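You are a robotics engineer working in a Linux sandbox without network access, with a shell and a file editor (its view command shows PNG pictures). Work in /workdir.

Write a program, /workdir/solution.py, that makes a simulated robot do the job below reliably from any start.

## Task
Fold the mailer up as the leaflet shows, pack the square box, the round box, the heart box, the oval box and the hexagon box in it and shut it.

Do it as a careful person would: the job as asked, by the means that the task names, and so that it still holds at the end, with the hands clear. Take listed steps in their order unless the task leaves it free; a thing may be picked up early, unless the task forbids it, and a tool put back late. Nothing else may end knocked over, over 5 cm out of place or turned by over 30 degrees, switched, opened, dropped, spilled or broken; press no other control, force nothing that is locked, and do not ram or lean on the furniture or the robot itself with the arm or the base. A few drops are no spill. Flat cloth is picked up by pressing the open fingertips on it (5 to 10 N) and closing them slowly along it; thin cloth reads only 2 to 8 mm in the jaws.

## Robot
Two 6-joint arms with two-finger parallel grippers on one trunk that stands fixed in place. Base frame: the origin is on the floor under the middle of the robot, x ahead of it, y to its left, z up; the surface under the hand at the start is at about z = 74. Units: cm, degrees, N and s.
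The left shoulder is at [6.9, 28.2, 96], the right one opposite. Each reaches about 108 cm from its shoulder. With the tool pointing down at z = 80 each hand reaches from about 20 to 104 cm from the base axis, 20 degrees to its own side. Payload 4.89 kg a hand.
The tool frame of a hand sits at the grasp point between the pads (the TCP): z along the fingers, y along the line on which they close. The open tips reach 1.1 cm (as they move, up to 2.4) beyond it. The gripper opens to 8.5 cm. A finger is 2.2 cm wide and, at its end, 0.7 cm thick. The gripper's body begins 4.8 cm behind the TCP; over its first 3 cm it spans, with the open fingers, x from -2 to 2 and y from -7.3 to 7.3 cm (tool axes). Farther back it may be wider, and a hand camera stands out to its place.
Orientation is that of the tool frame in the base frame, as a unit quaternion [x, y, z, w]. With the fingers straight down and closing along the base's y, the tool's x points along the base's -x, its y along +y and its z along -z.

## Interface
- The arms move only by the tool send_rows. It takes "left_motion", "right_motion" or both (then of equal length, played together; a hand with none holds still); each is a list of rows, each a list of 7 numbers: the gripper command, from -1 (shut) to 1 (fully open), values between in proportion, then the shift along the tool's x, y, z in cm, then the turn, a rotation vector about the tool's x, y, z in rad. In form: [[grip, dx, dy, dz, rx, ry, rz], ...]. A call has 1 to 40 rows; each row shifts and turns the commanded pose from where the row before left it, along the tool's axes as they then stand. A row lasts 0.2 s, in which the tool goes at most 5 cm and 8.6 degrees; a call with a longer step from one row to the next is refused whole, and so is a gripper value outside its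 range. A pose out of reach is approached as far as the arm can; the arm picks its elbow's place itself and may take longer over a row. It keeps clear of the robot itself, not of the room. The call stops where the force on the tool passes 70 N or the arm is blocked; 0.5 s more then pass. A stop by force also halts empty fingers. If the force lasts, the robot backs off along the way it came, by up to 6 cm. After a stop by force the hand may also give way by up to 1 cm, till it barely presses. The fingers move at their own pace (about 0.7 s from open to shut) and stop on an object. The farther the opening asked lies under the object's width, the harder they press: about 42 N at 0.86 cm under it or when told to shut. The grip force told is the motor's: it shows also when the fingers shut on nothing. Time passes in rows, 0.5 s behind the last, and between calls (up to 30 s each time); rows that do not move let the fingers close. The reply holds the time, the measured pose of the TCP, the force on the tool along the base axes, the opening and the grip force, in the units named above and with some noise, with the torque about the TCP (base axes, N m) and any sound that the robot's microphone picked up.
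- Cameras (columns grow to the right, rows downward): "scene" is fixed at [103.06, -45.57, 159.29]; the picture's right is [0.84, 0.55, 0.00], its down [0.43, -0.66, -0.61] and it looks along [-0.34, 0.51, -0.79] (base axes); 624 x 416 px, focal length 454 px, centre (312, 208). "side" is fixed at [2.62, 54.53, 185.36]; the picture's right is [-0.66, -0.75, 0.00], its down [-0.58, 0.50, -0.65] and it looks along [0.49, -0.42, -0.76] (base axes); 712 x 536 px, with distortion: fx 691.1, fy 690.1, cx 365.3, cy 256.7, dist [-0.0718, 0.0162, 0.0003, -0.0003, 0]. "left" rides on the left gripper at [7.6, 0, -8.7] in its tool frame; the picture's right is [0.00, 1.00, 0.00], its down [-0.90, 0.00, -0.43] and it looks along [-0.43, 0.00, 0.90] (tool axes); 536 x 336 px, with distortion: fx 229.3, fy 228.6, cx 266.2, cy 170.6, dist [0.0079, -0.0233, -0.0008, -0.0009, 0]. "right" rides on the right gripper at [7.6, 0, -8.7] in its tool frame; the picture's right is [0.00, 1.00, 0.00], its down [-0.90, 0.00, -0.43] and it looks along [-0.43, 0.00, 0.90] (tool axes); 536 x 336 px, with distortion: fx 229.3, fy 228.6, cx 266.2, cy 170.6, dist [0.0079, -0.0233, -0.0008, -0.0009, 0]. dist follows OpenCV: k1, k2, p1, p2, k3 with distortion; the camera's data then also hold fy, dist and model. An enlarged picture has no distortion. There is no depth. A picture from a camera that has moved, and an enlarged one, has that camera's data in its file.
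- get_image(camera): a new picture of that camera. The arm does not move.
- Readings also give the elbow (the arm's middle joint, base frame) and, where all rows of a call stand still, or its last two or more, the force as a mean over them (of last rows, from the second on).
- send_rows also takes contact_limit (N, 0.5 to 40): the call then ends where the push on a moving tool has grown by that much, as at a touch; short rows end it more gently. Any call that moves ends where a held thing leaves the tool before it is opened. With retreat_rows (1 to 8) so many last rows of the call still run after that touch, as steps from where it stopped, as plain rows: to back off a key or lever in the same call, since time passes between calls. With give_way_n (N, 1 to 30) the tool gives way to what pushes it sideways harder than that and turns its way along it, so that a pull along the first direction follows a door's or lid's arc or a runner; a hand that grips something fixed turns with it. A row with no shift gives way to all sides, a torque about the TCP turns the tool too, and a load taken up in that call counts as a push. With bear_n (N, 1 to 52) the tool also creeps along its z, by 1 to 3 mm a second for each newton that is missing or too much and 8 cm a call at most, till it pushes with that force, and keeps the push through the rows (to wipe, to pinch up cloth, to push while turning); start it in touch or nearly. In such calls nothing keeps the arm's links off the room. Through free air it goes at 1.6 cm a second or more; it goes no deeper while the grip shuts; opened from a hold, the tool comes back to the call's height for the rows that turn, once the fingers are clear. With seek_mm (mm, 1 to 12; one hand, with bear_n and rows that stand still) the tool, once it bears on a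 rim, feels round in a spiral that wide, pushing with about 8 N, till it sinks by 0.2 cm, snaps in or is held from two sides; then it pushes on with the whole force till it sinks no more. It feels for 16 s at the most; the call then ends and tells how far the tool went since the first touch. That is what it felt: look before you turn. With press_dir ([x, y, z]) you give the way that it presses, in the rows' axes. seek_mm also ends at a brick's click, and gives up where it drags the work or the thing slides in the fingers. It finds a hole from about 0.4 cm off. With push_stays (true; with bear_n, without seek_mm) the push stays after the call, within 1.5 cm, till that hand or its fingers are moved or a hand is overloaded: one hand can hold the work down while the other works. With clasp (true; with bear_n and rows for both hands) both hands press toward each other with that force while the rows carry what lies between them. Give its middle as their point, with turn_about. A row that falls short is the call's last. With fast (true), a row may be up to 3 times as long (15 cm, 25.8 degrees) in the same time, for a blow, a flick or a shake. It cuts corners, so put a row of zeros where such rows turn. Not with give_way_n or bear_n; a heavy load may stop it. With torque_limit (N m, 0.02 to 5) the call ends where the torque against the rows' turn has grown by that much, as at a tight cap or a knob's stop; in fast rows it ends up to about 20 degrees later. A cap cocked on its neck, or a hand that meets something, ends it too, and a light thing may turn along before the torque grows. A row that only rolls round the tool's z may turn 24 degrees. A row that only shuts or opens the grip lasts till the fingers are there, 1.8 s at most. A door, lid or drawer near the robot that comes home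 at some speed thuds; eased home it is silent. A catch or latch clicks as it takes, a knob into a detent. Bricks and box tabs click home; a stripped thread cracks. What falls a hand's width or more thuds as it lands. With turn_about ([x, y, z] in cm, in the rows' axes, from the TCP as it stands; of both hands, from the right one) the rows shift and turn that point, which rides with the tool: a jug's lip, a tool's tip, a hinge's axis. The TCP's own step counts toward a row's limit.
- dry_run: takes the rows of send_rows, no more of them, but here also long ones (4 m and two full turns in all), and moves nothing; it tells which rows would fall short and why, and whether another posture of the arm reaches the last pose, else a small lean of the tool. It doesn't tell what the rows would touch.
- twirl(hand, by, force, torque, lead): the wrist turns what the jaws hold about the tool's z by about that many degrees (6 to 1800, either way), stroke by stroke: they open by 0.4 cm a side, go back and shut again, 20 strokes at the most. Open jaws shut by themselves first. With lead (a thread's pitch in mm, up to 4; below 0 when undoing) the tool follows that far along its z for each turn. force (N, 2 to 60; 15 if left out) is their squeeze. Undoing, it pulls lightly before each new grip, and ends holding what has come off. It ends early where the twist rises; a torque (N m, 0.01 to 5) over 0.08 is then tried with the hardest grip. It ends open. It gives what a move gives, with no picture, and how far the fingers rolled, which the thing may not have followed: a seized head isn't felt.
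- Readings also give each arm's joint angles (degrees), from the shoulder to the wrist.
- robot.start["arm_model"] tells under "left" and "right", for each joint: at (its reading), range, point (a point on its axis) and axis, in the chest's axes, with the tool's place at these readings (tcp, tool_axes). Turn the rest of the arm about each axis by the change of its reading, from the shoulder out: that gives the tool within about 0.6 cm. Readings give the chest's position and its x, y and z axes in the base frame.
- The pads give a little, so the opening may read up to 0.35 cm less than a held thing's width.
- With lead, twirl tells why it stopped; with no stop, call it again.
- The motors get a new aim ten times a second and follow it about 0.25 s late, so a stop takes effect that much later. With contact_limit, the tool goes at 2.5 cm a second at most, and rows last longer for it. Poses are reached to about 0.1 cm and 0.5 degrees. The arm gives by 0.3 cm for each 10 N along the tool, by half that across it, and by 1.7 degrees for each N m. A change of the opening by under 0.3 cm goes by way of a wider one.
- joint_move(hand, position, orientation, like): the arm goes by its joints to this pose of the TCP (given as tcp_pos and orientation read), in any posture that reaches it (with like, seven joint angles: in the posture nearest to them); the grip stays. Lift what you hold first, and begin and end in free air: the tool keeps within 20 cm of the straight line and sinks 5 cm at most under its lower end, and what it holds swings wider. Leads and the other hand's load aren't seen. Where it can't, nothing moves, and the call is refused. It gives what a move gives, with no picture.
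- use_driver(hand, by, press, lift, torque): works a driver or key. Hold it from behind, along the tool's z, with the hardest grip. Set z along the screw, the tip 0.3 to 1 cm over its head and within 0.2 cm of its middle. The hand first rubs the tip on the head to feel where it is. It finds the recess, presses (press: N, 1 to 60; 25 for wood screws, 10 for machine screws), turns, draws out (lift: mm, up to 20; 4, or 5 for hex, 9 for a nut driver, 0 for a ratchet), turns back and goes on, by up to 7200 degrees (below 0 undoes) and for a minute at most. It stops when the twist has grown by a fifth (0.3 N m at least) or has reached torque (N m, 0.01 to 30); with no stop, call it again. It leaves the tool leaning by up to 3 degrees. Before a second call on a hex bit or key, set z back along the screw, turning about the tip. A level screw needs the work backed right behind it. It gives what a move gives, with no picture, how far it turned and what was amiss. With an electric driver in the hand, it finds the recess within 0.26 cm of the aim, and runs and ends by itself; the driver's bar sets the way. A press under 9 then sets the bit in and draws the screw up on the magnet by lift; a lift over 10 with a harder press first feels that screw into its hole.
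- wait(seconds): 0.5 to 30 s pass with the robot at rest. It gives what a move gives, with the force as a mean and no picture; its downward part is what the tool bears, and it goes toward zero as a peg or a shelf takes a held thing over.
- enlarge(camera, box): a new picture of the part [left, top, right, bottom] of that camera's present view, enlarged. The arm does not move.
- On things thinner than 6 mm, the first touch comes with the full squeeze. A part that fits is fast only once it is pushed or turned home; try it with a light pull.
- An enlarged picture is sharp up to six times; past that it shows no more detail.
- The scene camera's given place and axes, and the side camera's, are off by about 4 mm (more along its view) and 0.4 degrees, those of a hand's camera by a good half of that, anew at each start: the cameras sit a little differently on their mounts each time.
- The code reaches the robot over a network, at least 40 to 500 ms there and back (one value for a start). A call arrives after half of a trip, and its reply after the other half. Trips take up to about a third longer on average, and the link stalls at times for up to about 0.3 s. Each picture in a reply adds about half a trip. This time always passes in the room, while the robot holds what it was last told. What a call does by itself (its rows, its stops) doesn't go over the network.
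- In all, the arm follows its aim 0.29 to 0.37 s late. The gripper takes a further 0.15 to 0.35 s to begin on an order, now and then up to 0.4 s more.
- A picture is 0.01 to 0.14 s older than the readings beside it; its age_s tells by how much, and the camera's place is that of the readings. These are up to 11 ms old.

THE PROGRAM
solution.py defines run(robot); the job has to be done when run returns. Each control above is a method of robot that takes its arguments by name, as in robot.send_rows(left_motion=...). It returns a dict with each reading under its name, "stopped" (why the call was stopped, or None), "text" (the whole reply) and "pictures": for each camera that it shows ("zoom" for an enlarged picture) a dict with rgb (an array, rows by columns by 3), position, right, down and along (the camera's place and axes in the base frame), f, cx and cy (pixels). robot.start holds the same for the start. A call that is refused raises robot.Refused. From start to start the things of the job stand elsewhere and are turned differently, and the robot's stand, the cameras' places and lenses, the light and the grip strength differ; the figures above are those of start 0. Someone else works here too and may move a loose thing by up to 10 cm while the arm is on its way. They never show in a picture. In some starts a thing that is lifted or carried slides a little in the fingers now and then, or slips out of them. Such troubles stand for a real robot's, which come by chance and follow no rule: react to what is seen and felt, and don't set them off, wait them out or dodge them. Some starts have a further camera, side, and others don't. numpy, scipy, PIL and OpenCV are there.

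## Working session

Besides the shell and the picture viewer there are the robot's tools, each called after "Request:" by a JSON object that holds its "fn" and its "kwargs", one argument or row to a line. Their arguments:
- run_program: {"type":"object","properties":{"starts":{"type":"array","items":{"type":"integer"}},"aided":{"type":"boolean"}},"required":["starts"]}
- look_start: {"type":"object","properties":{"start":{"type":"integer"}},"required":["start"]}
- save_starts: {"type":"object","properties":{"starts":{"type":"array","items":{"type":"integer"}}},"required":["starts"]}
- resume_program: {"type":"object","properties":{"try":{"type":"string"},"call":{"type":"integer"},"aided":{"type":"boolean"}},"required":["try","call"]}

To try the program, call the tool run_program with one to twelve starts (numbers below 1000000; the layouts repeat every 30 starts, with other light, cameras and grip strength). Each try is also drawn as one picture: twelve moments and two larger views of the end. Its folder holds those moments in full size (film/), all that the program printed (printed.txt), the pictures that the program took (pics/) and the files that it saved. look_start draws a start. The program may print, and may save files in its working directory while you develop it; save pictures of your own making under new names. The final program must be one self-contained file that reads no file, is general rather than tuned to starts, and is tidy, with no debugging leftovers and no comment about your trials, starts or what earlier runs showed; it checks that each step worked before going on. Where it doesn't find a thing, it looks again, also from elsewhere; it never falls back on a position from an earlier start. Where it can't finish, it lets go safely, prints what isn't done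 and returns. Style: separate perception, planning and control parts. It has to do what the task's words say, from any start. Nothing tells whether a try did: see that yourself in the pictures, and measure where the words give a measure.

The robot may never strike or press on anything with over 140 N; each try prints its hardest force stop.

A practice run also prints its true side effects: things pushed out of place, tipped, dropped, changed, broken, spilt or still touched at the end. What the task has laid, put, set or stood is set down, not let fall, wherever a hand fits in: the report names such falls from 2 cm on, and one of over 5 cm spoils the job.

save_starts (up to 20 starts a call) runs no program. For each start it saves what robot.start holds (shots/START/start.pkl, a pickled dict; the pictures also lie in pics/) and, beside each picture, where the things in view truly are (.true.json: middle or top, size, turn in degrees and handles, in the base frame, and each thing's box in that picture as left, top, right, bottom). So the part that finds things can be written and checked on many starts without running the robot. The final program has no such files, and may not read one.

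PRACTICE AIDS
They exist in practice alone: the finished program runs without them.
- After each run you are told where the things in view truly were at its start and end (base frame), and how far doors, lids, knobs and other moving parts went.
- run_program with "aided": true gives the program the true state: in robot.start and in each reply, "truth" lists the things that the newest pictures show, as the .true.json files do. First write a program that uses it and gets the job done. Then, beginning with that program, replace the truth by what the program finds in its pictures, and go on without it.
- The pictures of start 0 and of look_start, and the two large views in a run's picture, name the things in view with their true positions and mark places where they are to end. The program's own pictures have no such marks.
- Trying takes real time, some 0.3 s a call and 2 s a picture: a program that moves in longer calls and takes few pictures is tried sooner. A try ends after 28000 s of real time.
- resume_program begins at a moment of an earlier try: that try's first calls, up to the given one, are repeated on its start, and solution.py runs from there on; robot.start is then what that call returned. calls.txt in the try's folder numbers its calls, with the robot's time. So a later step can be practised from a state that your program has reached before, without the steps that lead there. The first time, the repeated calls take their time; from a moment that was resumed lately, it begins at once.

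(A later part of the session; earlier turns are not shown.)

```bash
cd /workdir && sed -n 1,380p src/e_job.py
```

```text
# =============================================================================
# The job
# =============================================================================

ENDS = {'near': -1, 'far': 1}
SIDES = [end + ' side' for end in ENDS]
EARS = [f'{end} {row} ear' for row in ('front', 'back') for end in ENDS]
WINGS = [end + ' wing' for end in ENDS]
COVER = ['back wall', 'lid']
TOWARD_ROBOT = -X

# After a hitch, the hinges that a step moves are measured anew.
Step = namedtuple('Step', 'title action hinges')


class Job:
    """The steps of the job, and what is known so far of the things on the table."""

    def __init__(self, robot):
        self.arms = Arms(robot)
        self.hands = {name: Hand(self.arms, name) for name in HANDS}
        self.table = None
        self.frame = None       # of the mailer
        self.angles = {}        # of its creases; 0 if not named
        self.boxes = {}         # x, y and turn of each box
        self.packed = []
        self.upset = set()      # boxes that may have fallen over

    @property
    def lid_hand(self):
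        return self.hands['right' if self.frame.mirrored else 'left']

    @property
    def front_hand(self):
        return self.hands['left' if self.frame.mirrored else 'right']

    @property
    def headroom(self):
        """The height at which fingertips pass over the mailer."""
        return 21 if self.angles.get('back wall', 0) > 15 else 9

    def tool(self, *args, **kwargs):
        return Tool(self.frame, *args, **kwargs)

    def rest_pose(self, hand):
        return Pose(vec(62, 42 * SIDE[hand.name], TABLE + 26), tool_axes(TOWARD_ROBOT), OPEN)

    def withdraw(self, *hands):
        travel_together({hand: self.rest_pose(hand) for hand in hands or self.hands.values()}, height=20)

    # ---- looking ------------------------------------------------------------

    def view_from(self, hand, place, camera=TOWARD_ROBOT):
        hand.travel(within_reach(hand.name, Pose(vec(*place), tool_axes(camera), OPEN)), rest=1)
        return hand.look()

    def overviews(self):
        """Views of the whole table, a few at a time, from ever other places."""
        for x, y, z in ((70, 28, 40), (80, 38, 32), (60, 18, 45)):
            views = []
            for hand in self.hands.values():
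                self.withdraw(*(other for other in self.hands.values() if other is not hand))
                views += [self.view_from(hand, (x, across * SIDE[hand.name], TABLE + z)) for across in (y, y - 24)]
            yield views

    def note_boxes(self, views, least=0.6):
        for name in BOXES:
            score, box = max((find_box(view, name, self.table) for view in views), key=lambda found: found[0])
            known = self.boxes.get(name)
            if score > least and (known is None or np.linalg.norm(box[:2] - known[:2]) > 1.5):
                self.boxes[name] = box

    def survey(self):
        views = []
        for more in self.overviews():
            views += more
            self.table = TableMap(views)
            self.frame = self.table.find_blank()
            if self.frame is not None:
                self.note_boxes(views, 0.45)
                if len(self.boxes) == len(BOXES):
                    break
        if self.frame is None:
            raise Failure('the mailer is not to be seen')
        self.frame = fit_mailer(views, self.frame, {})[0]
        self.table.mark_leaflet(self.frame)
        for hand in self.hands.values():
            hand.table = self.table
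        self.calibrate()

    def calibrate(self):
        """Learn how the hand cameras sit from views of the flat blank from several sides."""
        middle, views = self.frame.world(BLANK_MIDDLE), []
        for hand in reversed(self.hands.values()):
            side = SIDE[hand.name]
            for camera, offset in (((-1, 0), (1, 0, 24)), ((0, side), (-2, 6 * side, 22)),
                                   ((-1, side), (-2, 12 * side, 18))):
                views.append(self.view_from(hand, middle + offset, camera))
            self.withdraw(hand)
        self.frame, _, share = fit_mailer(views, self.frame, {}, calibrate=True)
        if share < 0.7:
            for hand in self.hands.values():
                hand.camera.mount[:] = 0
            raise Hitch('the mailer is not where it was')

    def look_pose(self, hand, shy=0):
        """From here a hand sees the mailer; with `shy`, from farther out, beside the other hand."""
        y, camera = (-5 - shy, -Y) if hand is self.front_hand else (21 + shy / 2, Y)
        return within_reach(hand.name, self.tool(camera).at((0, y, 19), OPEN))

    def fit(self, views, hinges=(), guess=None):
        """Update the mailer's frame and these hinges; False if it isn't where it is thought to be."""
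        guess = guess or self.frame
        frame, angles, share = fit_mailer(views, guess, self.angles)
        if hinges:
            frame = frame if share > 0.35 else guess
            for name in hinges:
                angles = rough_angles(views, frame, angles, name)
            frame, angles, share = fit_mailer(views, frame, angles, hinges)
        if share < 0.5:
            return False
        self.frame, self.angles = frame, angles
        return True

    def inspect(self, hinges=()):
        """Look at the mailer with both hands, and search for it if it has gone."""
        searches = self.overviews()
        while True:
            hands = self.front_hand, self.lid_hand
            travel_together({hand: self.look_pose(hand) for hand in hands}, self.headroom)
            views = [hand.look() for hand in hands]
            if self.fit(views, hinges) or self.fit(views, hinges, rough_frame(views, self.frame, self.angles)):
                self.note_boxes(views)
                return
            views = next(searches, None)
            if views is None:
                raise Failure('the mailer is not to be seen')
            self.withdraw()
            self.fit(views, hinges, rough_frame(views, self.frame, self.angles))
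            self.note_boxes(views)

    def clamp(self, holder, spot, force, lean=25, toward=None):
        """Hold the mailer down with one hand and make sure with the other that it lies as thought."""
        looker = self.lid_hand if holder is self.front_hand else self.front_hand
        looker.travel(self.look_pose(looker, shy=7))
        toward = toward or (0, 1 if holder is self.lid_hand else -1)
        holder.press(self.tool(toward, lean), spot, force)
        before, view = self.frame, looker.look()
        if not self.fit([view]) or np.any(np.abs(self.frame.pose - before.pose) > (1, 1, 4)):
            raise Hitch('the mailer has moved')
        self.note_boxes([view])
        if self.boxes_near(self.mailer_area(), 5):
            raise Hitch('a box is in the way')

    # ---- making room --------------------------------------------------------

    def mailer_area(self):
        return self.table.paint(panel_polygons(self.frame, self.angles))

    def boxes_near(self, area, distance):
        room = self.table.distance(area)
        return [name for name, box in self.boxes.items()
                if name not in self.packed and self.table.read(room, box) < distance]

    def settle(self):
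        """Have the mailer lie at the work place, with no box close to it."""
        for _ in range(8):
            goal = work_place(self.table, self.frame)
            miss = goal.pose - self.frame.pose
            in_place = np.all(np.abs(miss) < ((2.5, 3, 8) if self.packed else (1.2, 2, 4)))
            swept = swept_area(self.table, self.frame, self.frame if in_place else goal)
            final = self.table.paint(panel_polygons(self.frame if in_place else goal, self.angles))
            crowd = set() if in_place else set(self.boxes_near(swept, 4.7))
            if self.angles.get('flap', 0) < 60:
                crowd.update(self.boxes_near(final, 5.8))
            if in_place and not crowd:
                return
            for name in sorted(crowd):
                self.move_box(name, swept)
            if not crowd:
                flat = max(self.angles.get(name, 0) for name in SIDES) < 60
                (self.slide_blank if flat else self.slide_tray)(goal)
                self.frame = goal
            self.inspect()
        raise Failure('the mailer does not get to the work place')

    def slide_blank(self, goal):
        """Slide the flat blank over the table, caged between two fingertips."""
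        hands = self.front_hand, self.lid_hand
        diagonal = min((-1, 1), key=lambda diagonal: max(
            posture(hand.name, pose).stretch for hand, pose in zip(hands, cage(self.frame, diagonal))))

        def move(frames, z, gap, **options):
            ways = zip(*(cage(frame, diagonal, z, gap) for frame in frames))
            return self.arms.move({hand.name: way for hand, way in zip(hands, ways)}, **options)

        travel_together(dict(zip(hands, cage(self.frame, diagonal, 5, 0.7))))
        if move([self.frame], 0.8, 0.7, step=0.5, touch=7):
            raise Hitch('something is in the way of the fingers')
        move([self.frame], -0.3, 0.7, step=0.4, rest=1)
        move([self.frame], -0.3, -0.1, step=0.3)
        move(map(goal.at, np.linspace(self.frame.pose, goal.pose, 12)), -0.3, -0.1, step=0.7, swing=2)
        move([goal], -0.1, 0.6, step=0.3)
        move([goal], 8, 0.6)

    def slide_tray(self, goal):
        """Slide the mailer by a side that stands."""
        hand, across = self.front_hand, -1 if self.angles['near side'] > 60 else 1

        def pinch(frame, z, opening=None):
            return Tool(frame, -Y).at((across * (FLOOR_X + 0.15), 0, z), opening)

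        self.clear_way(hand)
        hand.travel(pinch(self.frame, 6, 1.9), self.headroom)
        hand.lower(pinch(self.frame, 3.1))
        hand.jaws(SHUT)
        hand.move(*[pinch(goal.at(pose), 3.1) for pose in np.linspace(self.frame.pose, goal.pose, 6)],
                  step=0.6, swing=2)
        hand.jaws(1.5)
        hand.move(pinch(goal, 9))

    # ---- folding ------------------------------------------------------------

    def raise_sides(self):
        hand = self.front_hand
        self.clamp(self.lid_hand, (0, 5.5), 40)
        for name, outward in zip(SIDES, (-X, X)):
            if self.angles.get(name, 0) < 70:
                hinge = FLOOR_X * outward
                if self.angles.get(name, 0) < 15:
                    pry(hand, self.tool(TOWARD_ROBOT, 8, -Y, lead=-outward), hinge + 2 * Y, outward, 4.1, 14, 42)
                else:
                    hand.travel(self.tool(TOWARD_ROBOT, lead=-outward).at(hinge + 4.8 * outward + 0.5 * Z, SHUT))
                fold(hand, self.tool(TOWARD_ROBOT, 30, -Y, lead=-outward), hinge, outward, 4.1, 160, 8)
                self.angles[name] = 88
                self.angles.update({name.replace('side', row + ' ear'): -20 for row in ('front', 'back')})
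        self.inspect(SIDES + EARS)
        if min(self.angles[name] for name in SIDES) < 70:
            raise Hitch('a side does not stand')

    def fold_ear(self, hand, across, along):
        """Swing the ear at one corner round its upright crease."""
        tool, hinge = self.tool(along * Y, 15), vec(9.65 * across, 6.85 * along, 1.9)

        def at(angle, offset=0):
            length = vec(-across * sind(angle), along * cosd(angle), 0)
            normal = vec(across * cosd(angle), along * sind(angle), 0)
            contact = np.r_[-np.clip(3 * tool.direction(normal)[:2], -1, 1) * (FINGER, 0.85), TIP]
            return tool.at(hinge + 3.7 * length + 0.15 * normal + offset, SHUT, contact)

        hand.travel(at(-55, 4 * Z))
        hand.lower(at(-55))
        hand.move(*map(at, np.linspace(-50, 140, 20)), step=1, rest=20)
        hand.move(*map(at, np.linspace(140, 65, 5)), at(65, 7 * Z), step=1.5)

    def fold_ears(self):
        for row, along, hand, holder, spot, force in (
                ('front', -1, self.front_hand, self.lid_hand, (0, 3), 25),
                ('back', 1, self.lid_hand, self.front_hand, (0, -3), 25)):
            names = {f'{end} {row} ear': across for end, across in ENDS.items()}
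            if min(self.angles.get(name, 0) for name in names) < 55:
                self.clamp(holder, spot, force)
            for name, across in names.items():
                if self.angles.get(name, 0) < 55:
                    self.fold_ear(hand, across, along)
                    self.angles[name] = 80
        self.inspect(SIDES + EARS)
        if min(self.angles[name] for name in EARS) < 55:
            raise Hitch('an ear is not folded in')

    def crease_inner_wall(self):
        """Break the double crease while the front wall still lies flat, so that it rolls over later."""
        hand = self.front_hand
        self.clamp(self.lid_hand, (0, -8.3), 40, lean=35)
        pry(hand, self.tool(-Y, 2, lead=Y), ROLL_Y * Y, -Y, 4.3, 16, 48)

        def at(r, z, lean):
            return self.tool(-Y, lean, lead=Y).at((0, ROLL_Y - r, z))

        hand.move(at(4.2, 0.15, 3), at(3.8, 0.3, 8), at(3, 0.9, 20), at(2, 1.8, 25), at(0.7, 2.9, 25),
                  step=0.5, rest=10)
        hand.move(at(2.2, 2.2, 20), at(5, 2, 0), at(5, 9, 0), step=1.5)
        self.angles.update(FRONT_CREASED)

    def straighten_sides(self):
        hand = self.front_hand
        for outward in (-X, X):
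            tool = self.tool(TOWARD_ROBOT, 30, -Y, lead=-outward)
            outside, inside = (tool.at(reach * outward + (0, -1, 2.8), SHUT) for reach in (11, 9))
            hand.travel(outside)
            hand.move(inside, step=0.5, rest=4)
            hand.move(outside)

    def raise_front_wall(self):
        hand = self.front_hand

        def at(r, z, lean):
            return self.tool(-Y, lean, lead=Y).at((0, -FLOOR_Y - r, z), SHUT)

        def round_foot(angle, r):
            return at(r * cosd(angle), r * sind(angle), 25)

        def round_top(angle):
            return at(0.15 * cosd(angle) - 3.1 * sind(angle), 4.25 + 3.1 * cosd(angle) + 0.15 * sind(angle),
                      25 - angle / 6)

        hand.travel(at(9.45, 1, 0))
        hand.move(at(7.2, 1.1, 25), round_foot(20, 7), round_foot(35, 6.9), step=0.5)
        hand.move(*[round_foot(angle, 6.9) for angle in (45, 60, 75)], round_foot(89, 7), step=0.7, rest=2)
        hand.move(*map(round_top, (15, 30, 45, 60, 70)), step=0.7, rest=15)
        hand.move(round_top(30), round_foot(75, 7.3), round_foot(55, 9), round_foot(50, 14), step=1.5)
        self.angles.update(FRONT_RAISED)

    def roll_front_wall(self):
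        """Come down astride the wall and pinch it, which brings its tabs over their slots."""
        hand = self.front_hand

        def astride(y, z, lean, gap, toward=-Y):
            tool = self.tool(TOWARD_ROBOT, lean, toward)
            return tool.at((-5.5, y, z), None, vec(0, -tool.direction(Y)[1].round() * gap / 2, tip_length(gap)))

        hand.travel(astride(-16, 9, 45, 3.4)._replace(opening=3.4))
        hand.move(astride(-14, 4.2, 45, 3.4))
        hand.move(*[astride(y, z, lean, 3.4) for y, z, lean in (
            (-10, 4.2, 45), (-7.5, 3.7, 45), (-7.4, 3.4, 30), (-7.35, 3, 15), (-7.35, 2.3, 0))],
            step=0.4, swing=2.5, rest=2)
        self.angles.update(FRONT_SPRUNG)
        hand.move(astride(-7.7, 2.3, 0, 3.4))
        hand.jaws(2.5)
        hand.move(astride(-7.35, 1.2, 15, 2.5, TOWARD_ROBOT), step=0.4, swing=3, rest=2)
        hand.move(astride(-7.35, 1.1, 15, 1.6, TOWARD_ROBOT))
        hand.jaws(SHUT)
        for z in (1.2, 1.6, 2.0):       # tabs that dig into the floor come free as the pinch rises
            hand.move(astride(-7.35, z, 15, 0.95, TOWARD_ROBOT), step=0.2, rest=5)
            if 0.6 < hand.pose.opening < 1.15:
                return
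        raise Hitch('the front wall is not rolled over')

    def lock_front_wall(self):
        """Press on the rolled wall and ease the pinch, so that the tabs click home."""
        pincher, presser = self.front_hand, self.lid_hand
        on_top = partial(self.tool(Y, 20).at, opening=SHUT, contact=TIP * Z)
        presser.travel(on_top((6, -6.7, 6)), rest=2)
        for force, opening in ((42, 0.7), (55, 1.1)):
            for _ in range(4):
                if presser.force[2] < force - 4 and presser.aim.place[2] > TABLE + 3.6:
                    presser.move(raised(presser.aim, (presser.force[2] - force) / 24), step=0.5, rest=2)
            pincher.move(Pose(opening=opening), rest=10)
        presser.move(on_top((6, -6.7, 6)), on_top((6, -3, 10)), step=1.5)
        pincher.jaws(5)
        pincher.move(raised(pincher.aim, 9))

    def fold_front(self):
        if self.angles.get('front wall', 0) < 20 and self.angles.get('inner wall', 0) < 10:
            self.crease_inner_wall()
            self.lid_hand.press(self.tool(Y, 25), (0, 3.5), 30)
        else:
            self.clamp(self.lid_hand, (0, 3.5), 30)
        if self.angles['front wall'] < 80:
            self.straighten_sides()
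        if self.angles['front wall'] < 20:
            self.arms.clicks = 0
            self.raise_front_wall()
        self.roll_front_wall()
        self.lock_front_wall()
        self.angles.update({name: 90 for name in SIDES + [end + ' front ear' for end in ENDS]})
        self.inspect(['front wall'])
        if self.arms.clicks < 2 or self.angles['front wall'] < 80:
            raise Hitch('the tabs have not clicked home')

    def fold_tuck(self):
        """Fold the wings and the flap.  The flap is left a little short: its spring holds the lid shut."""
        hand = self.lid_hand
        self.clamp(self.front_hand, (0, 14), 40, lean=30)
        for name, outward, angle in zip(WINGS, (-X, X), (170, 164)):
            if self.angles.get(name, 0) < 85:
                hinge = LID_X * outward + 17.5 * Y
                if self.angles.get(name, 0) < 15:
```

```bash
cd /workdir && sed -n 381,711p src/e_job.py; cat dev/shim.py; cat dev/x5.py; cat mk.py sub.py
```

```text
                    pry(hand, self.tool(TOWARD_ROBOT, 8, Y, lead=-outward), hinge, outward, TUCK, 14, 45)
                else:
                    hand.travel(self.tool(TOWARD_ROBOT, lead=-outward).at(hinge + 4 * outward + 0.5 * Z, SHUT))
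                fold(hand, self.tool(TOWARD_ROBOT, 30, Y, lead=-outward), hinge + 2 * Y, outward, TUCK, angle, 8)
                self.angles[name] = 95
        if self.angles.get('flap', 0) < 15:
            pry(hand, self.tool(Y, 2, lead=-Y), FLAP_Y * Y, Y, TUCK, 17, 48)
            fold(hand, self.tool(Y, 3, lead=-Y), FLAP_Y * Y, Y, TUCK, 138, 4)
            self.angles['flap'] = 82
        self.inspect(WINGS + ['flap'])
        if min(self.angles[name] for name in WINGS + ['flap']) < 60:
            raise Hitch('the wings and the flap do not stand')

    # ---- packing ------------------------------------------------------------

    def obstacles(self, name):
        others = {other: box for other, box in self.boxes.items() if other != name}
        return Obstacles(self.table, self.frame, self.angles, others)

    def search_box(self, name):
        self.boxes.pop(name, None)
        for views in self.overviews():
            self.note_boxes(views, 0.45)
            if name in self.boxes:
                self.withdraw()
                return
        raise Failure(f'the {name} is not to be seen')

    def examine(self, name):
        """Look at a box from all sides, to see how it lies."""
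        for _ in range(3):
            place = vec(*self.boxes[name][:2], TABLE + self.headroom + 2)
            hand = min(self.hands.values(), key=lambda hand: np.linalg.norm(place - arm_base(hand.name)))
            self.clear_way(hand)
            obstacles, views = self.obstacles(name), []
            for camera in _arc(0, 1, 45, 315, 4):
                pose = within_reach(hand.name, Pose(place + (*4 * camera, 0), tool_axes(camera), OPEN))
                if reachable(hand.name, pose) and obstacles.clearance(hand.name, pose) > 2:
                    hand.travel(pose, rest=1)
                    views.append(hand.look())
            score, body = find_body(views, name, self.table)
            if score > 0.5:
                self.boxes[name] = vec(*body.middle[:2], heading(body.axes[:, 0]))
            else:
                self.search_box(name)
            if score > 0.75 and np.linalg.norm((body.middle - place)[:2]) < 4:
                return body
        raise Hitch(f'the {name} is not seen clearly')

    def plan_parking(self, name, body, choices, keep_clear):
        obstacles = self.obstacles(name)
        if keep_clear is None:
            keep_clear = self.mailer_area()
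        others = {other: box for other, box in self.boxes.items() if other != name}
        for holds in choices:
            for grasp in ranked_grasps(name, body, holds, obstacles)[:12]:
                goal = parking_pose(grasp, self.table, keep_clear, others, obstacles)
                if goal is not None:
                    return grasp, goal, False
        raise Failure(f'no grasp of the {name} is within reach')

    def plan_move(self, name, keep_clear):
        """A grasp, the pose at which to let go and whether that is in the mailer.

        A box that cannot go straight into its cell is parked first, as is one that is only in the way.
        """
        box, obstacles = self.boxes[name], self.obstacles(name)
        body = standing(name, box)
        if keep_clear is None:
            for grasp in ranked_grasps(name, body, standing_holds(name, box, (0, -10, 10, -20, 20)), obstacles):
                goal = cell_pose(grasp, name, self.frame, obstacles)
                if goal is not None:
                    return grasp, goal, True
        skews = (0, -20, 20, -40, 40) if BOXES[name].period > 1 else (0,)
        return self.plan_parking(name, body, [standing_holds(name, box, (0, -12, 12, -24, 24)),
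                                              standing_holds(name, box, (-50, -42, -30, 0, 30, 42, 50), skews)],
                                 keep_clear)

    def approach(self, name, keep_clear):
        """Hover over a box until it is seen just where the grasp expects it; returns the plan."""
        if name not in self.boxes:
            self.search_box(name)
        for _ in range(4):
            if name in self.upset:
                body = self.examine(name)
                if not stands(name, body):
                    return self.plan_parking(name, body, [righting_holds(name, body)], keep_clear)
                self.upset.remove(name)
            expected = self.boxes[name]
            hand = self.hover(self.plan_move(name, keep_clear)[0], OPEN)
            score, box = find_box(hand.look(), name, self.table)
            if score > 0.7 and np.linalg.norm(box[:2] - expected[:2]) < 2:
                self.boxes[name] = box
                return self.plan_move(name, keep_clear)
            if score < 0.7:
                score, box = find_box(self.view_from(hand, (*expected[:2], TABLE + 24)), name, self.table)
            if score > 0.5:
                self.boxes[name] = box
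            else:
                self.search_box(name)
            if score < 0.8:
                self.upset.add(name)
        raise Hitch(f'the {name} is not seen clearly')

    def hover(self, grasp, opening):
        hand = self.hands[grasp.hand]
        self.clear_way(hand)
        pose = Pose(grasp.pose.place - 7 * grasp.pose.axes[:, 2], grasp.pose.axes, opening)
        hand.travel(pose, height=9 if np.linalg.norm(pose.place - hand.aim.place) > 3 else 0, rest=1)
        return hand

    def clear_way(self, hand):
        other, = (other for other in self.hands.values() if other is not hand)
        if np.linalg.norm(other.aim.place - self.rest_pose(other).place) > 1:
            self.withdraw(other)

    def move_box(self, name, keep_clear=None):
        """Take a box to its cell, or else to a free spot; True if it went to its cell."""
        grasp, goal, packing = self.approach(name, keep_clear)
        was_upright = name not in self.upset
        self.upset.add(name)
        hand = self.pick(name, grasp)
        self.carry(hand, raised(goal, 5.4))
        if packing and mismatch(hand.look(), self.frame, self.angles, self.table) > 0.03:
            self.carry(hand, within_reach(hand.name, Pose(self.frame.world((0, 0, 17)), goal.axes)))
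            goal = self.fit([hand.look()]) and cell_pose(grasp, name, self.frame, self.obstacles(name))
            if not goal:
                raise Hitch('the mailer has moved')
            self.carry(hand, raised(goal, 5.4))
        self.set_down(hand, goal)
        if was_upright:
            self.upset.remove(name)
        shift = goal.axes @ grasp.pose.axes.T
        place = goal.place + shift @ (grasp.foot - grasp.pose.place)
        self.boxes[name] = vec(*place[:2], self.boxes[name][2] + heading(shift[:, 0]))
        return packing

    def pick(self, name, grasp):
        hand = self.hover(grasp, grasp.pose.opening)
        hand.move(grasp.pose._replace(place=grasp.pose.place - 4 * grasp.pose.axes[:, 2]))
        hand.lower(grasp.pose)
        if not hand.grip(grasp.span, grasp.hold.width - 0.8):
            raise Hitch(f'the {name} is not in the jaws')
        self.arms.carrying = grasp
        if name in self.boxes_near(self.mailer_area(), 3.5):
            self.carry(hand, raised(grasp.pose, 5.4))
            if mismatch(hand.look(), self.frame, self.angles, self.table) > 0.12:
                raise Hitch('the mailer has come up with the box')
        return hand

    def carry(self, hand, goal):
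        start = raised(hand.aim, max(0, goal.place[2] - hand.aim.place[2]))
        hand.move(start, step=1.5)
        hand.move(*route(hand.name, start, goal._replace(opening=None), 0, self.table), step=3, rest=1)
        if not hand.holding:
            raise Hitch('the box has slipped out of the fingers')

    def set_down(self, hand, goal):
        hand.move(raised(goal, -0.4)._replace(opening=None), step=0.3, touch=4)
        if hand.pose.place[2] > goal.place[2] + 1.4:
            raise Hitch('the box does not go all the way down')
        hand.jaws(hand.pose.opening + 0.7)
        self.arms.carrying = None
        hand.move(raised(hand.aim, 7), step=1.5)

    def stands_in_cell(self, view, name):
        score, box = find_box(view, name, self.table, CARD)
        if score > 0.5:
            self.boxes[name] = box
        return score > 0.5 and np.linalg.norm(self.frame.local([*box[:2], 0])[:2] - CELLS[name][:2]) < 1

    def pack(self, names):
        """Bring those of the boxes to their cells that are not there yet, and see that all stand well."""
        for name in names:
            if name not in self.packed and not any(self.move_box(name) for _ in range(6)):
                raise Failure(f'the {name} cannot be brought within reach of the mailer')
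        hand = min(self.hands.values(), key=lambda hand: np.linalg.norm(hand.aim.place - self.frame.origin))
        view = self.view_from(hand, self.frame.world((3, 2, 22)))
        if not self.fit([view]):
            raise Hitch('the mailer has moved')
        self.packed = [name for name in names if self.stands_in_cell(view, name)]
        astray = [name for name in names if name not in self.packed]
        self.upset.update(astray)
        if astray:
            raise Hitch(f'the {astray[0]} does not stand in its place')

    # ---- shutting -----------------------------------------------------------

    def raise_back_wall(self):
        """Lift the lid by its near wing until the back wall stands, and let the crease set."""
        if self.angles.get('back wall', 0) > 30:
            return
        hand = self.lid_hand
        self.clamp(self.front_hand, FREE_CELL, 40, lean=30, toward=(0.4, -1))

        def pinch(wall, lid, back=0, up=0):
            y = FLOOR_Y + WALL * cosd(wall) + 3.63 * cosd(lid) - 2.25 * sind(lid)
            z = CARD / 2 + WALL * sind(wall) + 3.63 * sind(lid) + 2.25 * cosd(lid)
            x, _, along = (self.frame.axes @ turn(X, lid - 43) @ turn(Y, 5) @ tool_axes(-Y)).T
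            place = self.frame.world((-8.5, y + back, z + up)) - (TIP - 1) * along
            return Pose(place, np.c_[x, np.cross(along, x), along])

        now = self.angles.get('back wall', 0)
        hand.travel(pinch(now, now, 3.1, 7.6)._replace(opening=2.5))
        hand.move(pinch(now, now, 1.7, 4.1))
        hand.lower(pinch(now, now))
        hand.jaws(SHUT)
        if not 0.1 < hand.pose.opening < 0.7:
            raise Hitch('the wing is not in the jaws')
        self.angles['back wall'] = 44
        hand.move(*[pinch(*angles) for angles in np.linspace((now, now), (96, 60), 13)[1:]],
                  step=0.5, swing=4, rest=40)
        hand.move(*[pinch(angle, 58) for angle in (80, 65, 50)], step=1, rest=2)
        hand.jaws(2.5)
        hand.pause(0.5)
        self.arms.resync(hand.name)
        self.front_hand.travel(self.look_pose(self.front_hand, shy=7))
        hand.move(*[Pose(hand.aim.place + self.frame.axes @ offset) for offset in ((0, -2.5, 4), (-6, 0, 14))])
        hand.travel(self.tool(TOWARD_ROBOT).at((-14, 18, 26), SHUT), height=20)
        self.inspect(COVER)
        if self.angles['back wall'] <= 30:
            raise Hitch('the back wall does not stay up')

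    def guide_flap(self, y):
        """Set a fingertip on the front wall, its edge at y.  It holds the mailer and leads the flap."""
        guide, tool = self.front_hand, self.tool(-Y, 12, lead=Y)
        guide.move(tool.at((0, y, 5)), step=0.4, rest=1)
        guide.move(tool.at((0, y, 4.1)), step=0.5, rest=2)

    def shut_lid(self):
        """Push the lid over, tuck its flap in behind the front wall and press until the creases have set."""
        guide, hand = self.front_hand, self.lid_hand
        guide_tool, tool = self.tool(-Y, 12, lead=Y), self.tool(Y, 35, lead=-Y)

        def behind(foot, r, angle, gap=0.15):
            point = (0, FLOOR_Y + r * cosd(angle) + gap * sind(angle), foot + r * sind(angle) - gap * cosd(angle))
            return tool.at(point, SHUT)

        def on_wall(angle, r=9.5):
            return behind(CARD / 2, WALL + r, angle)

        def on_lid(angle, gap=0.15):
            return behind(CARD / 2 + WALL, 9.5, angle, gap)

        def push(*angles):
            for angle in angles:
                hand.move(on_lid(angle), step=0.7, rest=2)
                if hand.force[2] > 20:
                    hand.move(*map(on_lid, np.linspace(angle, 115, 8)), tool.at((0, 12, 22)), step=1)
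                    raise Hitch('the lid jams')

        guide.travel(guide_tool.at((0, -6.8, 5.6), SHUT))
        guide.trim()
        self.guide_flap(-6.8)
        hand.travel(tool.at((0, 27, 22), SHUT), height=20)
        hand.move(on_wall(25, 13), rest=2)
        hand.move(on_wall(36, 12.5), on_wall(50, 11.5), *map(on_wall, (65, 78, 90)),
                  *map(on_lid, range(98, 151, 8)), step=1, rest=2)
        push(154, 159)
        guide.move(guide_tool.at((0, -6.8, 5)), step=0.5)
        self.guide_flap(-5.8)
        push(164, 167, 170)
        guide.move(guide_tool.at((0, -6.2, 4.9)), guide_tool.at((0, -7.5, 5)), guide_tool.at((0, -14, 10)), step=1.5)
        push(173, 176, 178)
        hand.move(on_lid(180, -0.2), step=0.4, rest=2)
        self.arms.robot.wait(seconds=30)
        hand.move(on_lid(175), on_lid(165), step=0.3, rest=2)
        hand.move(tool.at((0, 12, 22)), step=2)
        self.angles.update({'back wall': 88, 'lid': 90, 'flap': 88})
        self.inspect(COVER)
        if self.angles['back wall'] + self.angles['lid'] < 168:
            raise Hitch('the lid does not stay shut')

    # ---- the whole ----------------------------------------------------------

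    def steps(self):
        yield Step('find the things', self.survey, None)
        yield Step('raise the sides', self.raise_sides, SIDES + EARS)
        yield Step('fold the ears in', self.fold_ears, SIDES + EARS)
        yield Step('fold the front wall over', self.fold_front, ['front wall'])
        yield Step('fold the wings and the flap', self.fold_tuck, WINGS + ['flap'])
        for count, name in enumerate(BOXES, 1):
            yield Step(f'pack the {name}', partial(self.pack, list(BOXES)[:count]), [])
        yield Step('raise the back wall', self.raise_back_wall, COVER)
        yield Step('shut the lid', self.shut_lid, COVER)

    def let_go(self):
        """Put down what is held, and lift both hands out of the work."""
        grasp = self.arms.carrying
        if grasp is not None:
            hand = self.hands[grasp.hand]
            hand.pause(0.5)
            with suppress(Hitch):
                if hand.holding:
                    self.carry(hand, raised(grasp.pose, 5.4))
                    self.set_down(hand, grasp.pose)
            self.arms.carrying = None
        for hand in sorted(self.hands.values(), key=lambda hand: hand.force[2]):
            with suppress(Hitch):
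                if 0.1 < hand.pose.opening < 6:
                    hand.jaws(hand.pose.opening + 1.5)
                hand.move(raised(hand.aim, max(0, TABLE + 13 - hand.aim.place[2])), step=1.5, rest=2)
            self.arms.resync(hand.name)

    def persist(self, step, tries=5):
        for attempt in range(tries):
            try:
                if attempt:
                    self.let_go()
                if step.hinges is not None:
                    if attempt:
                        self.inspect(step.hinges)
                    self.settle()
                return step.action()
            except Hitch as hitch:
                print(f'{step.title}: {hitch}')
        raise Failure(f'no success in {tries} tries')


def run(robot):
    job = Job(robot)
    steps = list(job.steps())
    try:
        while steps:
            job.persist(steps[0])
            steps.pop(0)
    except (Failure, robot.Refused) as failure:
        print(f'Stopped: {failure}.  Not done: {", ".join(step.title for step in steps)}.')
        job.let_go()
    with suppress(Hitch):
        job.withdraw()


# ---------------- dev shim ----------------
import pickle, base64, zlib, time, traceback, builtins, copy
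np.set_printoptions(precision=2, suppress=True, linewidth=220)
class DEV: n=0; truth=None; log=None; job=None; rows=[]; looks=[]; stage=''; t=0
def log(*a): builtins.print(*a, file=DEV.log, flush=True)
def say(*a): builtins.print(*a); log(*a)
def print(*a): say(f'  !! [{DEV.n}]', *a)
def short(n): return ''.join(w[0] for w in n.split()[1:])
def tstate(T):
    j=DEV.job; out=' '.join(sorted(short(t['name'])+'='+str(round(t['now'])) for t in T if 'now' in t))
    for t in T:
        if t['name']=='mailer' and j.frame is not None:
            out+=f" dM={np.array(t['centre'][:2])-j.frame.pose[:2]} {(t['yaw']-j.frame.pose[2]+90)%180-90:.1f}"
    return out
class Spy:
    def __init__(s,r): s.r=r; s.start=r.start; s.Refused=r.Refused
    def __getattr__(s,k):
        def f(**kw):
            DEV.n+=1; r=getattr(s.r,k)(**kw); DEV.t=r.get('t',DEV.t)
            if r.get('truth'): DEV.truth=r['truth']
            if k=='get_image':
                DEV.pic=r['pictures'][kw['camera']]
            if k=='send_rows':
                j=DEV.job; fr=j.frame or Frame(0,0,0)
                msg=[l[:240] for l in r['text'].split('\n') if not l.startswith(('left_','right_','t:','chest','stops so far','left joints allow','right joints allow'))]
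                for h in HANDS:
                    if h+'_motion' in kw or (VERBOSE>1 and np.linalg.norm(r[h+'_wrist_force'])>3) or np.linalg.norm(vec(*r[h+'_tcp_pos'])-DEV.last.get(h,0))>.25:
                        p=DEV.last[h]=vec(*r[h+'_tcp_pos']); log(f"[{DEV.n}] {r['t']:.0f} {h[0]}{len(kw.get(h+'_motion',[]))} p={fr.local(p)} e={(p-j.arms.aims[h].place)@fr.axes} F={vec(*r[h+'_wrist_force'])@fr.axes} o={r[h+'_opening']}/{r[h+'_gripper_force']:.0f}",*msg)
                if msg and not all(('held thing' in m or 'click' in m or 'contact_limit' in m or 'touch' in m or 'as was asked' in m) for m in msg): builtins.print(f'  [{DEV.n}]',*msg)
                if DEV.watch: watch()
                DEV.rows.append((DEV.n,DEV.stage,DEV.buf)); DEV.buf=[]
            return r
        return f
DEV.buf=[]; DEV.last={}; DEV.watch=None
def watch():
    r=DEV.job.arms.robot.r; T={}
    for cam in ('scene','side','left','right'):
        if cam not in DEV.cams: continue
        T.update({t['name']:t for t in r.get_image(camera=cam).get('truth') or []}); DEV.n+=1
        got={short(k):t for k,t in T.items() if 'now' in t}
        if all(w in got for w in DEV.watch): break
    m=T.get('mailer'); fr=DEV.job.frame
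    log('        W',' '.join(f"{w}={got[w]['now']:.0f}" for w in DEV.watch if w in got),*([fr.local(m['centre']),round((m['yaw']-fr.pose[2]+90)%180-90,1)] if m else []))
def zoom(p,half=8,cam='scene'):
    c=DEV.cams[cam]; q=(DEV.job.frame.world(p)-c['position'])@np.array([c['right'],c['down'],c['along']]).T; u,v,h=q[0]/q[2]*c['f']+c['cx'],q[1]/q[2]*c['f']+c['cy'],half/q[2]*c['f']
    DEV.job.arms.robot.enlarge(camera=cam,box=[int(u-h),int(v-h*.7),int(u+h),int(v+h*.7)])
_row=Arms._row
def row(s,h,p): DEV.buf.append((h,tuple(p))); return _row(s,h,p)
Arms._row=row
_look=Hand.look
def look(s):
    v=_look(s); j=DEV.job; p=dict(DEV.pic); p['rgb']=cv2.imencode('.png',np.asarray(p['rgb']))[1].tobytes(); v.n=DEV.n
    DEV.looks.append(dict(n=DEV.n,stage=DEV.stage,hand=s.name,pic=p,open=s.pose.opening>8.2,truth=DEV.truth,mount=s.camera.mount.copy(),gain=s.camera.gain,
        frame=None if j.frame is None else (j.frame.pose.copy(),j.frame.mirrored),angles=dict(j.angles)))
    v.truth=DEV.truth or []
    return v
Hand.look=look
_fm=fit_mailer
def fit_mailer(views,frame,angles,free=(),**kw):
    f,a,q=_fm(views,frame,angles,free,**kw); j=DEV.job; old=j.frame; j.frame=f
    T=list({t['name']:t for v in views for t in v.truth}.values())
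    log(f'   FIT {[v.n for v in views]} q={q:.2f} {f.pose} d={f.pose-frame.pose}',{k:round(float(a[k])) for k in free},'|',tstate(T)); j.frame=old
    return f,a,q
_mm=mismatch
def mismatch(*a):
    r=_mm(*a); log(f'   MISMATCH {r:.3f}'); return r
_fb=find_box
def find_box(view,name,*a):
    r=_fb(view,name,*a); t={t['name']:t for t in view.truth}.get(name)
    if r[1] is not None and r[0]>.4: log(f'   BOX {view.n} {name} {r[0]:.2f} {r[1]}',*([r[1][:2]-t['centre'][:2],round((r[1][2]-t['yaw'])%BOXES[name].period),t['tilt']] if t else []))
    return r
_fy=find_body
def find_body(views,name,*a):
    r=_fy(views,name,*a); t={t['name']:t for v in views for t in v.truth}.get(name)
    if r[1] is not None: say(f'   BODY {[v.n for v in views]} {name} {r[0]:.2f} {DEV.job.frame.local(r[1].middle)} top={r[1].axes[:,2]}',*([r[1].middle-t['centre'],t['tilt']] if t else []))
    return r
def save(name):
    j=DEV.job; r,rd=j.arms.robot,j.arms.reading; j.arms.robot=j.arms.reading=None
    def plain(o):
        if isinstance(o,(Pose,Grasp)): return ('#'+type(o).__name__,[plain(x) for x in o])
        if isinstance(o,Frame): return ('#Frame',[*o.pose,o.mirrored])
        return o
    st=dict(n=DEV.n,aims={h:plain(a) for h,a in j.arms.aims.items()},cams={h:(x.camera.gain,x.camera.mount) for h,x in j.hands.items()},
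        job={k:plain(v) for k,v in j.__dict__.items() if k not in('arms','hands','table')},
        table=None if j.table is None else dict(top=j.table.top,edge=j.table.edge,leaflet=j.table.leaflet_distance==0))
    j.arms.robot,j.arms.reading=r,rd
    pickle.dump(st,open(f'ck_{name}.pkl','wb'))
def load(j,st):
    def full(o):
        if isinstance(o,tuple) and o and isinstance(o[0],str) and o[0][0]=='#': return globals()[o[0][1:]](*[full(x) for x in o[1]])
        return o
    DEV.n=st['n']; j.arms.aims={h:full(a) for h,a in st['aims'].items()}
    j.__dict__.update({k:full(v) for k,v in st['job'].items()})
    t=TableMap.__new__(TableMap); t.xy=np.stack(np.indices(t.SIZE),-1)*t.CELL+t.CORNER; t.top=st['table']['top']; t.edge=st['table']['edge']; t.leaflet_distance=t.distance(st['table']['leaflet']); j.table=t
    for h,x in j.hands.items(): x.camera.gain,x.camera.mount=st['cams'][h]; x.table=t
def run(robot):
    DEV.log=open('log.txt','w'); spy=Spy(robot); job=DEV.job=Job(spy); steps=list(job.steps()); i0=0; t0=time.process_time()
    DEV.cams=robot.start.get('pictures') or {}
    if 'scene' not in DEV.cams and 'EXP' in globals(): DEV.cams=dict.fromkeys(HANDS)|robot.get_image(camera='scene')['pictures']; DEV.n+=1
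    if STATE: load(job,pickle.loads(zlib.decompress(base64.b64decode(STATE)))); i0=FROM
    try:
        for i,step in list(enumerate(steps))[i0:]:
            title=step.title
            save(i); DEV.stage=title; log(f'==== {i} {title} (call {DEV.n})')
            job.persist(step,**({'tries':TRIES} if TRIES else {}))
            if VERBOSE or i==len(steps)-1: say(f'{i} {title}: call {DEV.n} t={DEV.t:.0f}',tstate(DEV.truth or []))
            if i==UNTIL: save(i+1); break
        else: job.withdraw()
    except Exception as e:
        say('FAILED in',DEV.stage,'call',DEV.n,repr(e) if isinstance(e,Failure) else traceback.format_exc()[-900:])
    finally:
        pickle.dump(dict(rows=DEV.rows,looks=DEV.looks),open('dev.pkl','wb')); say('cpu',round(time.process_time()-t0),'t',DEV.t)
EXP=1
# forced drops near the walls, once per box
import random
DEV.dropped=set(); DEV.name=None
_mb=Job.move_box
def mb(s,name,keep_clear=None):
    DEV.name=name if keep_clear is None else None
    return _mb(s,name,keep_clear)
Job.move_box=mb
_ca=Job.carry
def ca(s,hand,goal):
    n=DEV.name; loc=s.frame.local(goal.place)
    if n and n not in DEV.dropped and abs(loc[0])<9 and abs(loc[1])<7:
        DEV.dropped.add(n); rnd=random.Random(int(DEV.t*10))
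        start=raised(hand.aim,max(0,goal.place[2]-hand.aim.place[2])); hand.move(start,step=1.5)
        path=s.arms._interpolate(hand.name,route(hand.name,start,goal._replace(opening=None),0,s.table),0.2,2)
        def out(p):
            l=s.frame.local(p.place); return max(abs(l[0])-9.15,-l[1]-6.9,l[1]-24.5)
        d=rnd.uniform(-2.5,2.5); i=next((i for i,p in enumerate(path) if out(p)<d),len(path)-1)
        hand.move(*path[:i+1][::-1][::14][::-1],step=3,rest=1)
        s.arms.carrying=None; hand.jaws(hand.pose.opening+1.5); hand.pause(1)
        at=s.frame.local(hand.pose.place); s.withdraw(hand); T={}
        for cam in ('scene','left','right'):
            T.update({t['name']:t for t in s.arms.robot.get_image(camera=cam).get('truth') or []})
            if n in T: break
        t=T.get(n); say('DROP',n,'at',at,'->',*([s.frame.local(t['centre']),'tilt',t['tilt']] if t else ['?']))
        raise Hitch('forced drop')
    return _ca(s,hand,goal)
Job.carry=ca
_pe=Job.persist
def pe(s,step,**k):
    try: return _pe(s,step,**k)
    except Failure as f:
        if not step.title.startswith('pack'): raise
        say('GAVE UP',step.title,f); s.let_go()
        n=step.title[9:]; DEV.skip.add(n)
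DEV.skip=set()
_pk=Job.pack
Job.pack=lambda s,names:_pk(s,[n for n in names if n not in DEV.skip])
Job.persist=pe
"""mk.py [final] | [until=N] [from=RUN:STEP] [tries=N] [v=1]"""
import sys,base64,pickle,glob,zlib
o=dict(a.split('=') for a in sys.argv[1:] if '=' in a)
src=''.join(open(f).read() for f in sorted(glob.glob('src/[a-z]_*.py')))
if 'final' not in sys.argv:
    st='';fr=0
    if 'from' in o:
        r,fr=o['from'].split(':'); d=glob.glob(f'runs/{r}*')[0]; b=open(f'{d}/ck_{fr}.pkl','rb').read(); st=base64.b64encode(zlib.compress(b)).decode()
        print('resume',d[5:],'call',pickle.loads(b)['n'])
    src+=open('dev/shim.py').read()+f"\nSTATE={st!r}\nFROM={fr}\nUNTIL={o.get('until',-1)}\nTRIES={o.get('tries',0)}\nVERBOSE={o.get('v',0)}\n"
if 'exp' in o: src+=open(o['exp']).read()
compile(src,'s','exec'); open('solution.py','w').write(src)
def sub(f,a,b,n=1):
    s=open(f).read(); assert s.count(a)>=1,(f,a); open(f,'w').write(s.replace(a,b,n))
def between(f,a,b,new):
    s=open(f).read(); i=s.index(a); j=s.index(b,i) if b else len(s); open(f,'w').write(s[:i]+new+s[j:])
M,P,L,C,J,S='src/a_model.py','src/b_perception.py','src/c_planning.py','src/d_control.py','src/e_job.py','dev/shim.py'
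```

```bash
cd /workdir && ls runs | tail -12; d=$(ls -d runs/058*18*); cat $d/printed.txt | cut -c1-220 | head -70
```

```text
056_start12
056_start14
056_start15
056_start16
057_start14
057_start17
057_start18
057_start19
058_start14
058_start17
058_start18
058_start19
DROP square box at [10.63 -8.87  9.02] -> [13.99 -8.55  2.1 ] tilt 90
  !! [237] pack the square box: forced drop
   BODY [245, 247, 249, 251] square box 0.90 [13.98 -8.52  2.2 ] top=[ 0.93 -0.36  0.  ] [-0.01  0.01  0.1 ] 90
   BODY [262, 264, 266, 268] square box 0.92 [ 13.27 -14.09   2.19] top=[ 0.91 -0.42  0.01] [-0.03  0.06  0.09] 90
   BODY [279, 281, 283, 285] square box 0.92 [ 13.39 -13.94   2.18] top=[-0.91  0.43 -0.  ] [-0.01  0.01  0.08] 90
   BODY [296, 298, 300, 302] square box 0.93 [ 14.8  -15.68   1.62] top=[-0.   -0.01 -1.  ] [0.07 0.04 0.12] 180
   BODY [314, 316, 318, 320] square box 0.92 [ 14.63 -15.17   2.18] top=[ 0.9  -0.44  0.  ] [0.01 0.05 0.08] 90
   BODY [331, 333, 335, 337] square box 0.92 [ 14.9  -15.39   2.19] top=[-0.9   0.44  0.  ] [-0.03  0.02  0.09] 90
GAVE UP pack the square box the square box cannot be brought within reach of the mailer
DROP round box at [-4.72 22.69  8.85] -> ?
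  !! [364] pack the round box: forced drop
   BODY [372, 374, 376, 378] round box 0.89 [-4.79 21.85  1.89] top=[-0.04  0.02  1.  ] [ -0.97 -14.85   0.39] 0
  !! [383] pack the round box: something is in the way of the fingers
   BODY [392, 394, 396, 398] round box 0.89 [-4.81 21.8   1.9 ] top=[-0.03  0.06  1.  ] [ -1.5  -14.92   0.4 ] 0
DROP heart box at [ 1.61 -5.01  8.47] -> ?
  !! [430] pack the heart box: forced drop
   BODY [438, 440, 442, 444] heart box 0.91 [ 4.12 -2.85  2.61] top=[-0.69 -0.72 -0.01] [ 0.92 26.18  1.31] 0
   BODY [458, 460, 462, 464] heart box 0.94 [  3.9  -15.76   2.25] top=[0.8  0.6  0.01] [ 0.7  13.28  0.95] 0
  [465] right hand out of reach, approached as far as the arm can: row 14 (row 14: joint 3 at its end (1 is at the shoulder); short by 0.3 cm and 3.0 degrees)
  !! [466] pack the heart box: the right hand fell short of its aim
   BODY [474, 476, 478, 480] heart box 0.94 [  3.89 -15.75   2.26] top=[0.8 0.6 0. ] [ 0.7  13.28  0.96] 0
  [481] right hand out of reach, approached as far as the arm can: row 14 (row 14: joint 3 at its end (1 is at the shoulder); short by 0.4 cm and 6.0 degrees)
  !! [482] pack the heart box: the right hand fell short of its aim
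   BODY [490, 492, 494, 496] heart box 0.93 [  3.91 -15.74   2.26] top=[0.8  0.6  0.01] [ 0.71 13.28  0.96] 0
  [497] right hand out of reach, approached as far as the arm can: row 14 (row 14: joint 3 at its end (1 is at the shoulder); short by 0.4 cm and 4.0 degrees)
  !! [498] pack the heart box: the right hand fell short of its aim
GAVE UP pack the heart box no success in 4 tries
  [501] right hand out of reach, approached as far as the arm can: row 1 (row 1: joint 3 at its end (1 is at the shoulder); short by 3.0 cm and 0.0 degrees)
  !! [502] pack the oval box: the right hand fell short of its aim
DROP oval box at [ 6.76 24.45  8.85] -> ?
  !! [522] pack the oval box: forced drop
   BODY [530, 532, 534, 536] oval box 0.90 [ 5.65 22.59  2.42] top=[ 0.1  -0.99  0.03] [ -5.95 -21.73   1.02] 0
GAVE UP pack the oval box no grasp of the oval box is within reach
  !! [544] pack the hexagon box: something is in the way of the fingers
   BODY [552, 554, 556, 558] hexagon box 0.78 [ 14.13 -33.99   1.56] top=[-0.   -0.01  1.  ] [-1.89 -5.37  0.06] 0
   BODY [560, 562, 564, 566] hexagon box 0.86 [ 14.09 -34.05   1.53] top=[-0. -0.  1.] [-1.93 -5.43  0.03] 0
DROP hexagon box at [ 0.12 -7.06  9.06] -> ?
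  !! [580] pack the hexagon box: forced drop
   BODY [588, 590, 592, 594] hexagon box 0.88 [ 0.08 -7.02  6.17] top=[-0.05  0.03  1.  ] [-15.94  21.6    4.67] 0
   BODY [608, 610, 612, 614] hexagon box 0.88 [ -3.24 -21.81   1.58] top=[0.01 0.01 1.  ] [-19.28   6.81   0.08] 0
cpu 90 t 1604.9
```

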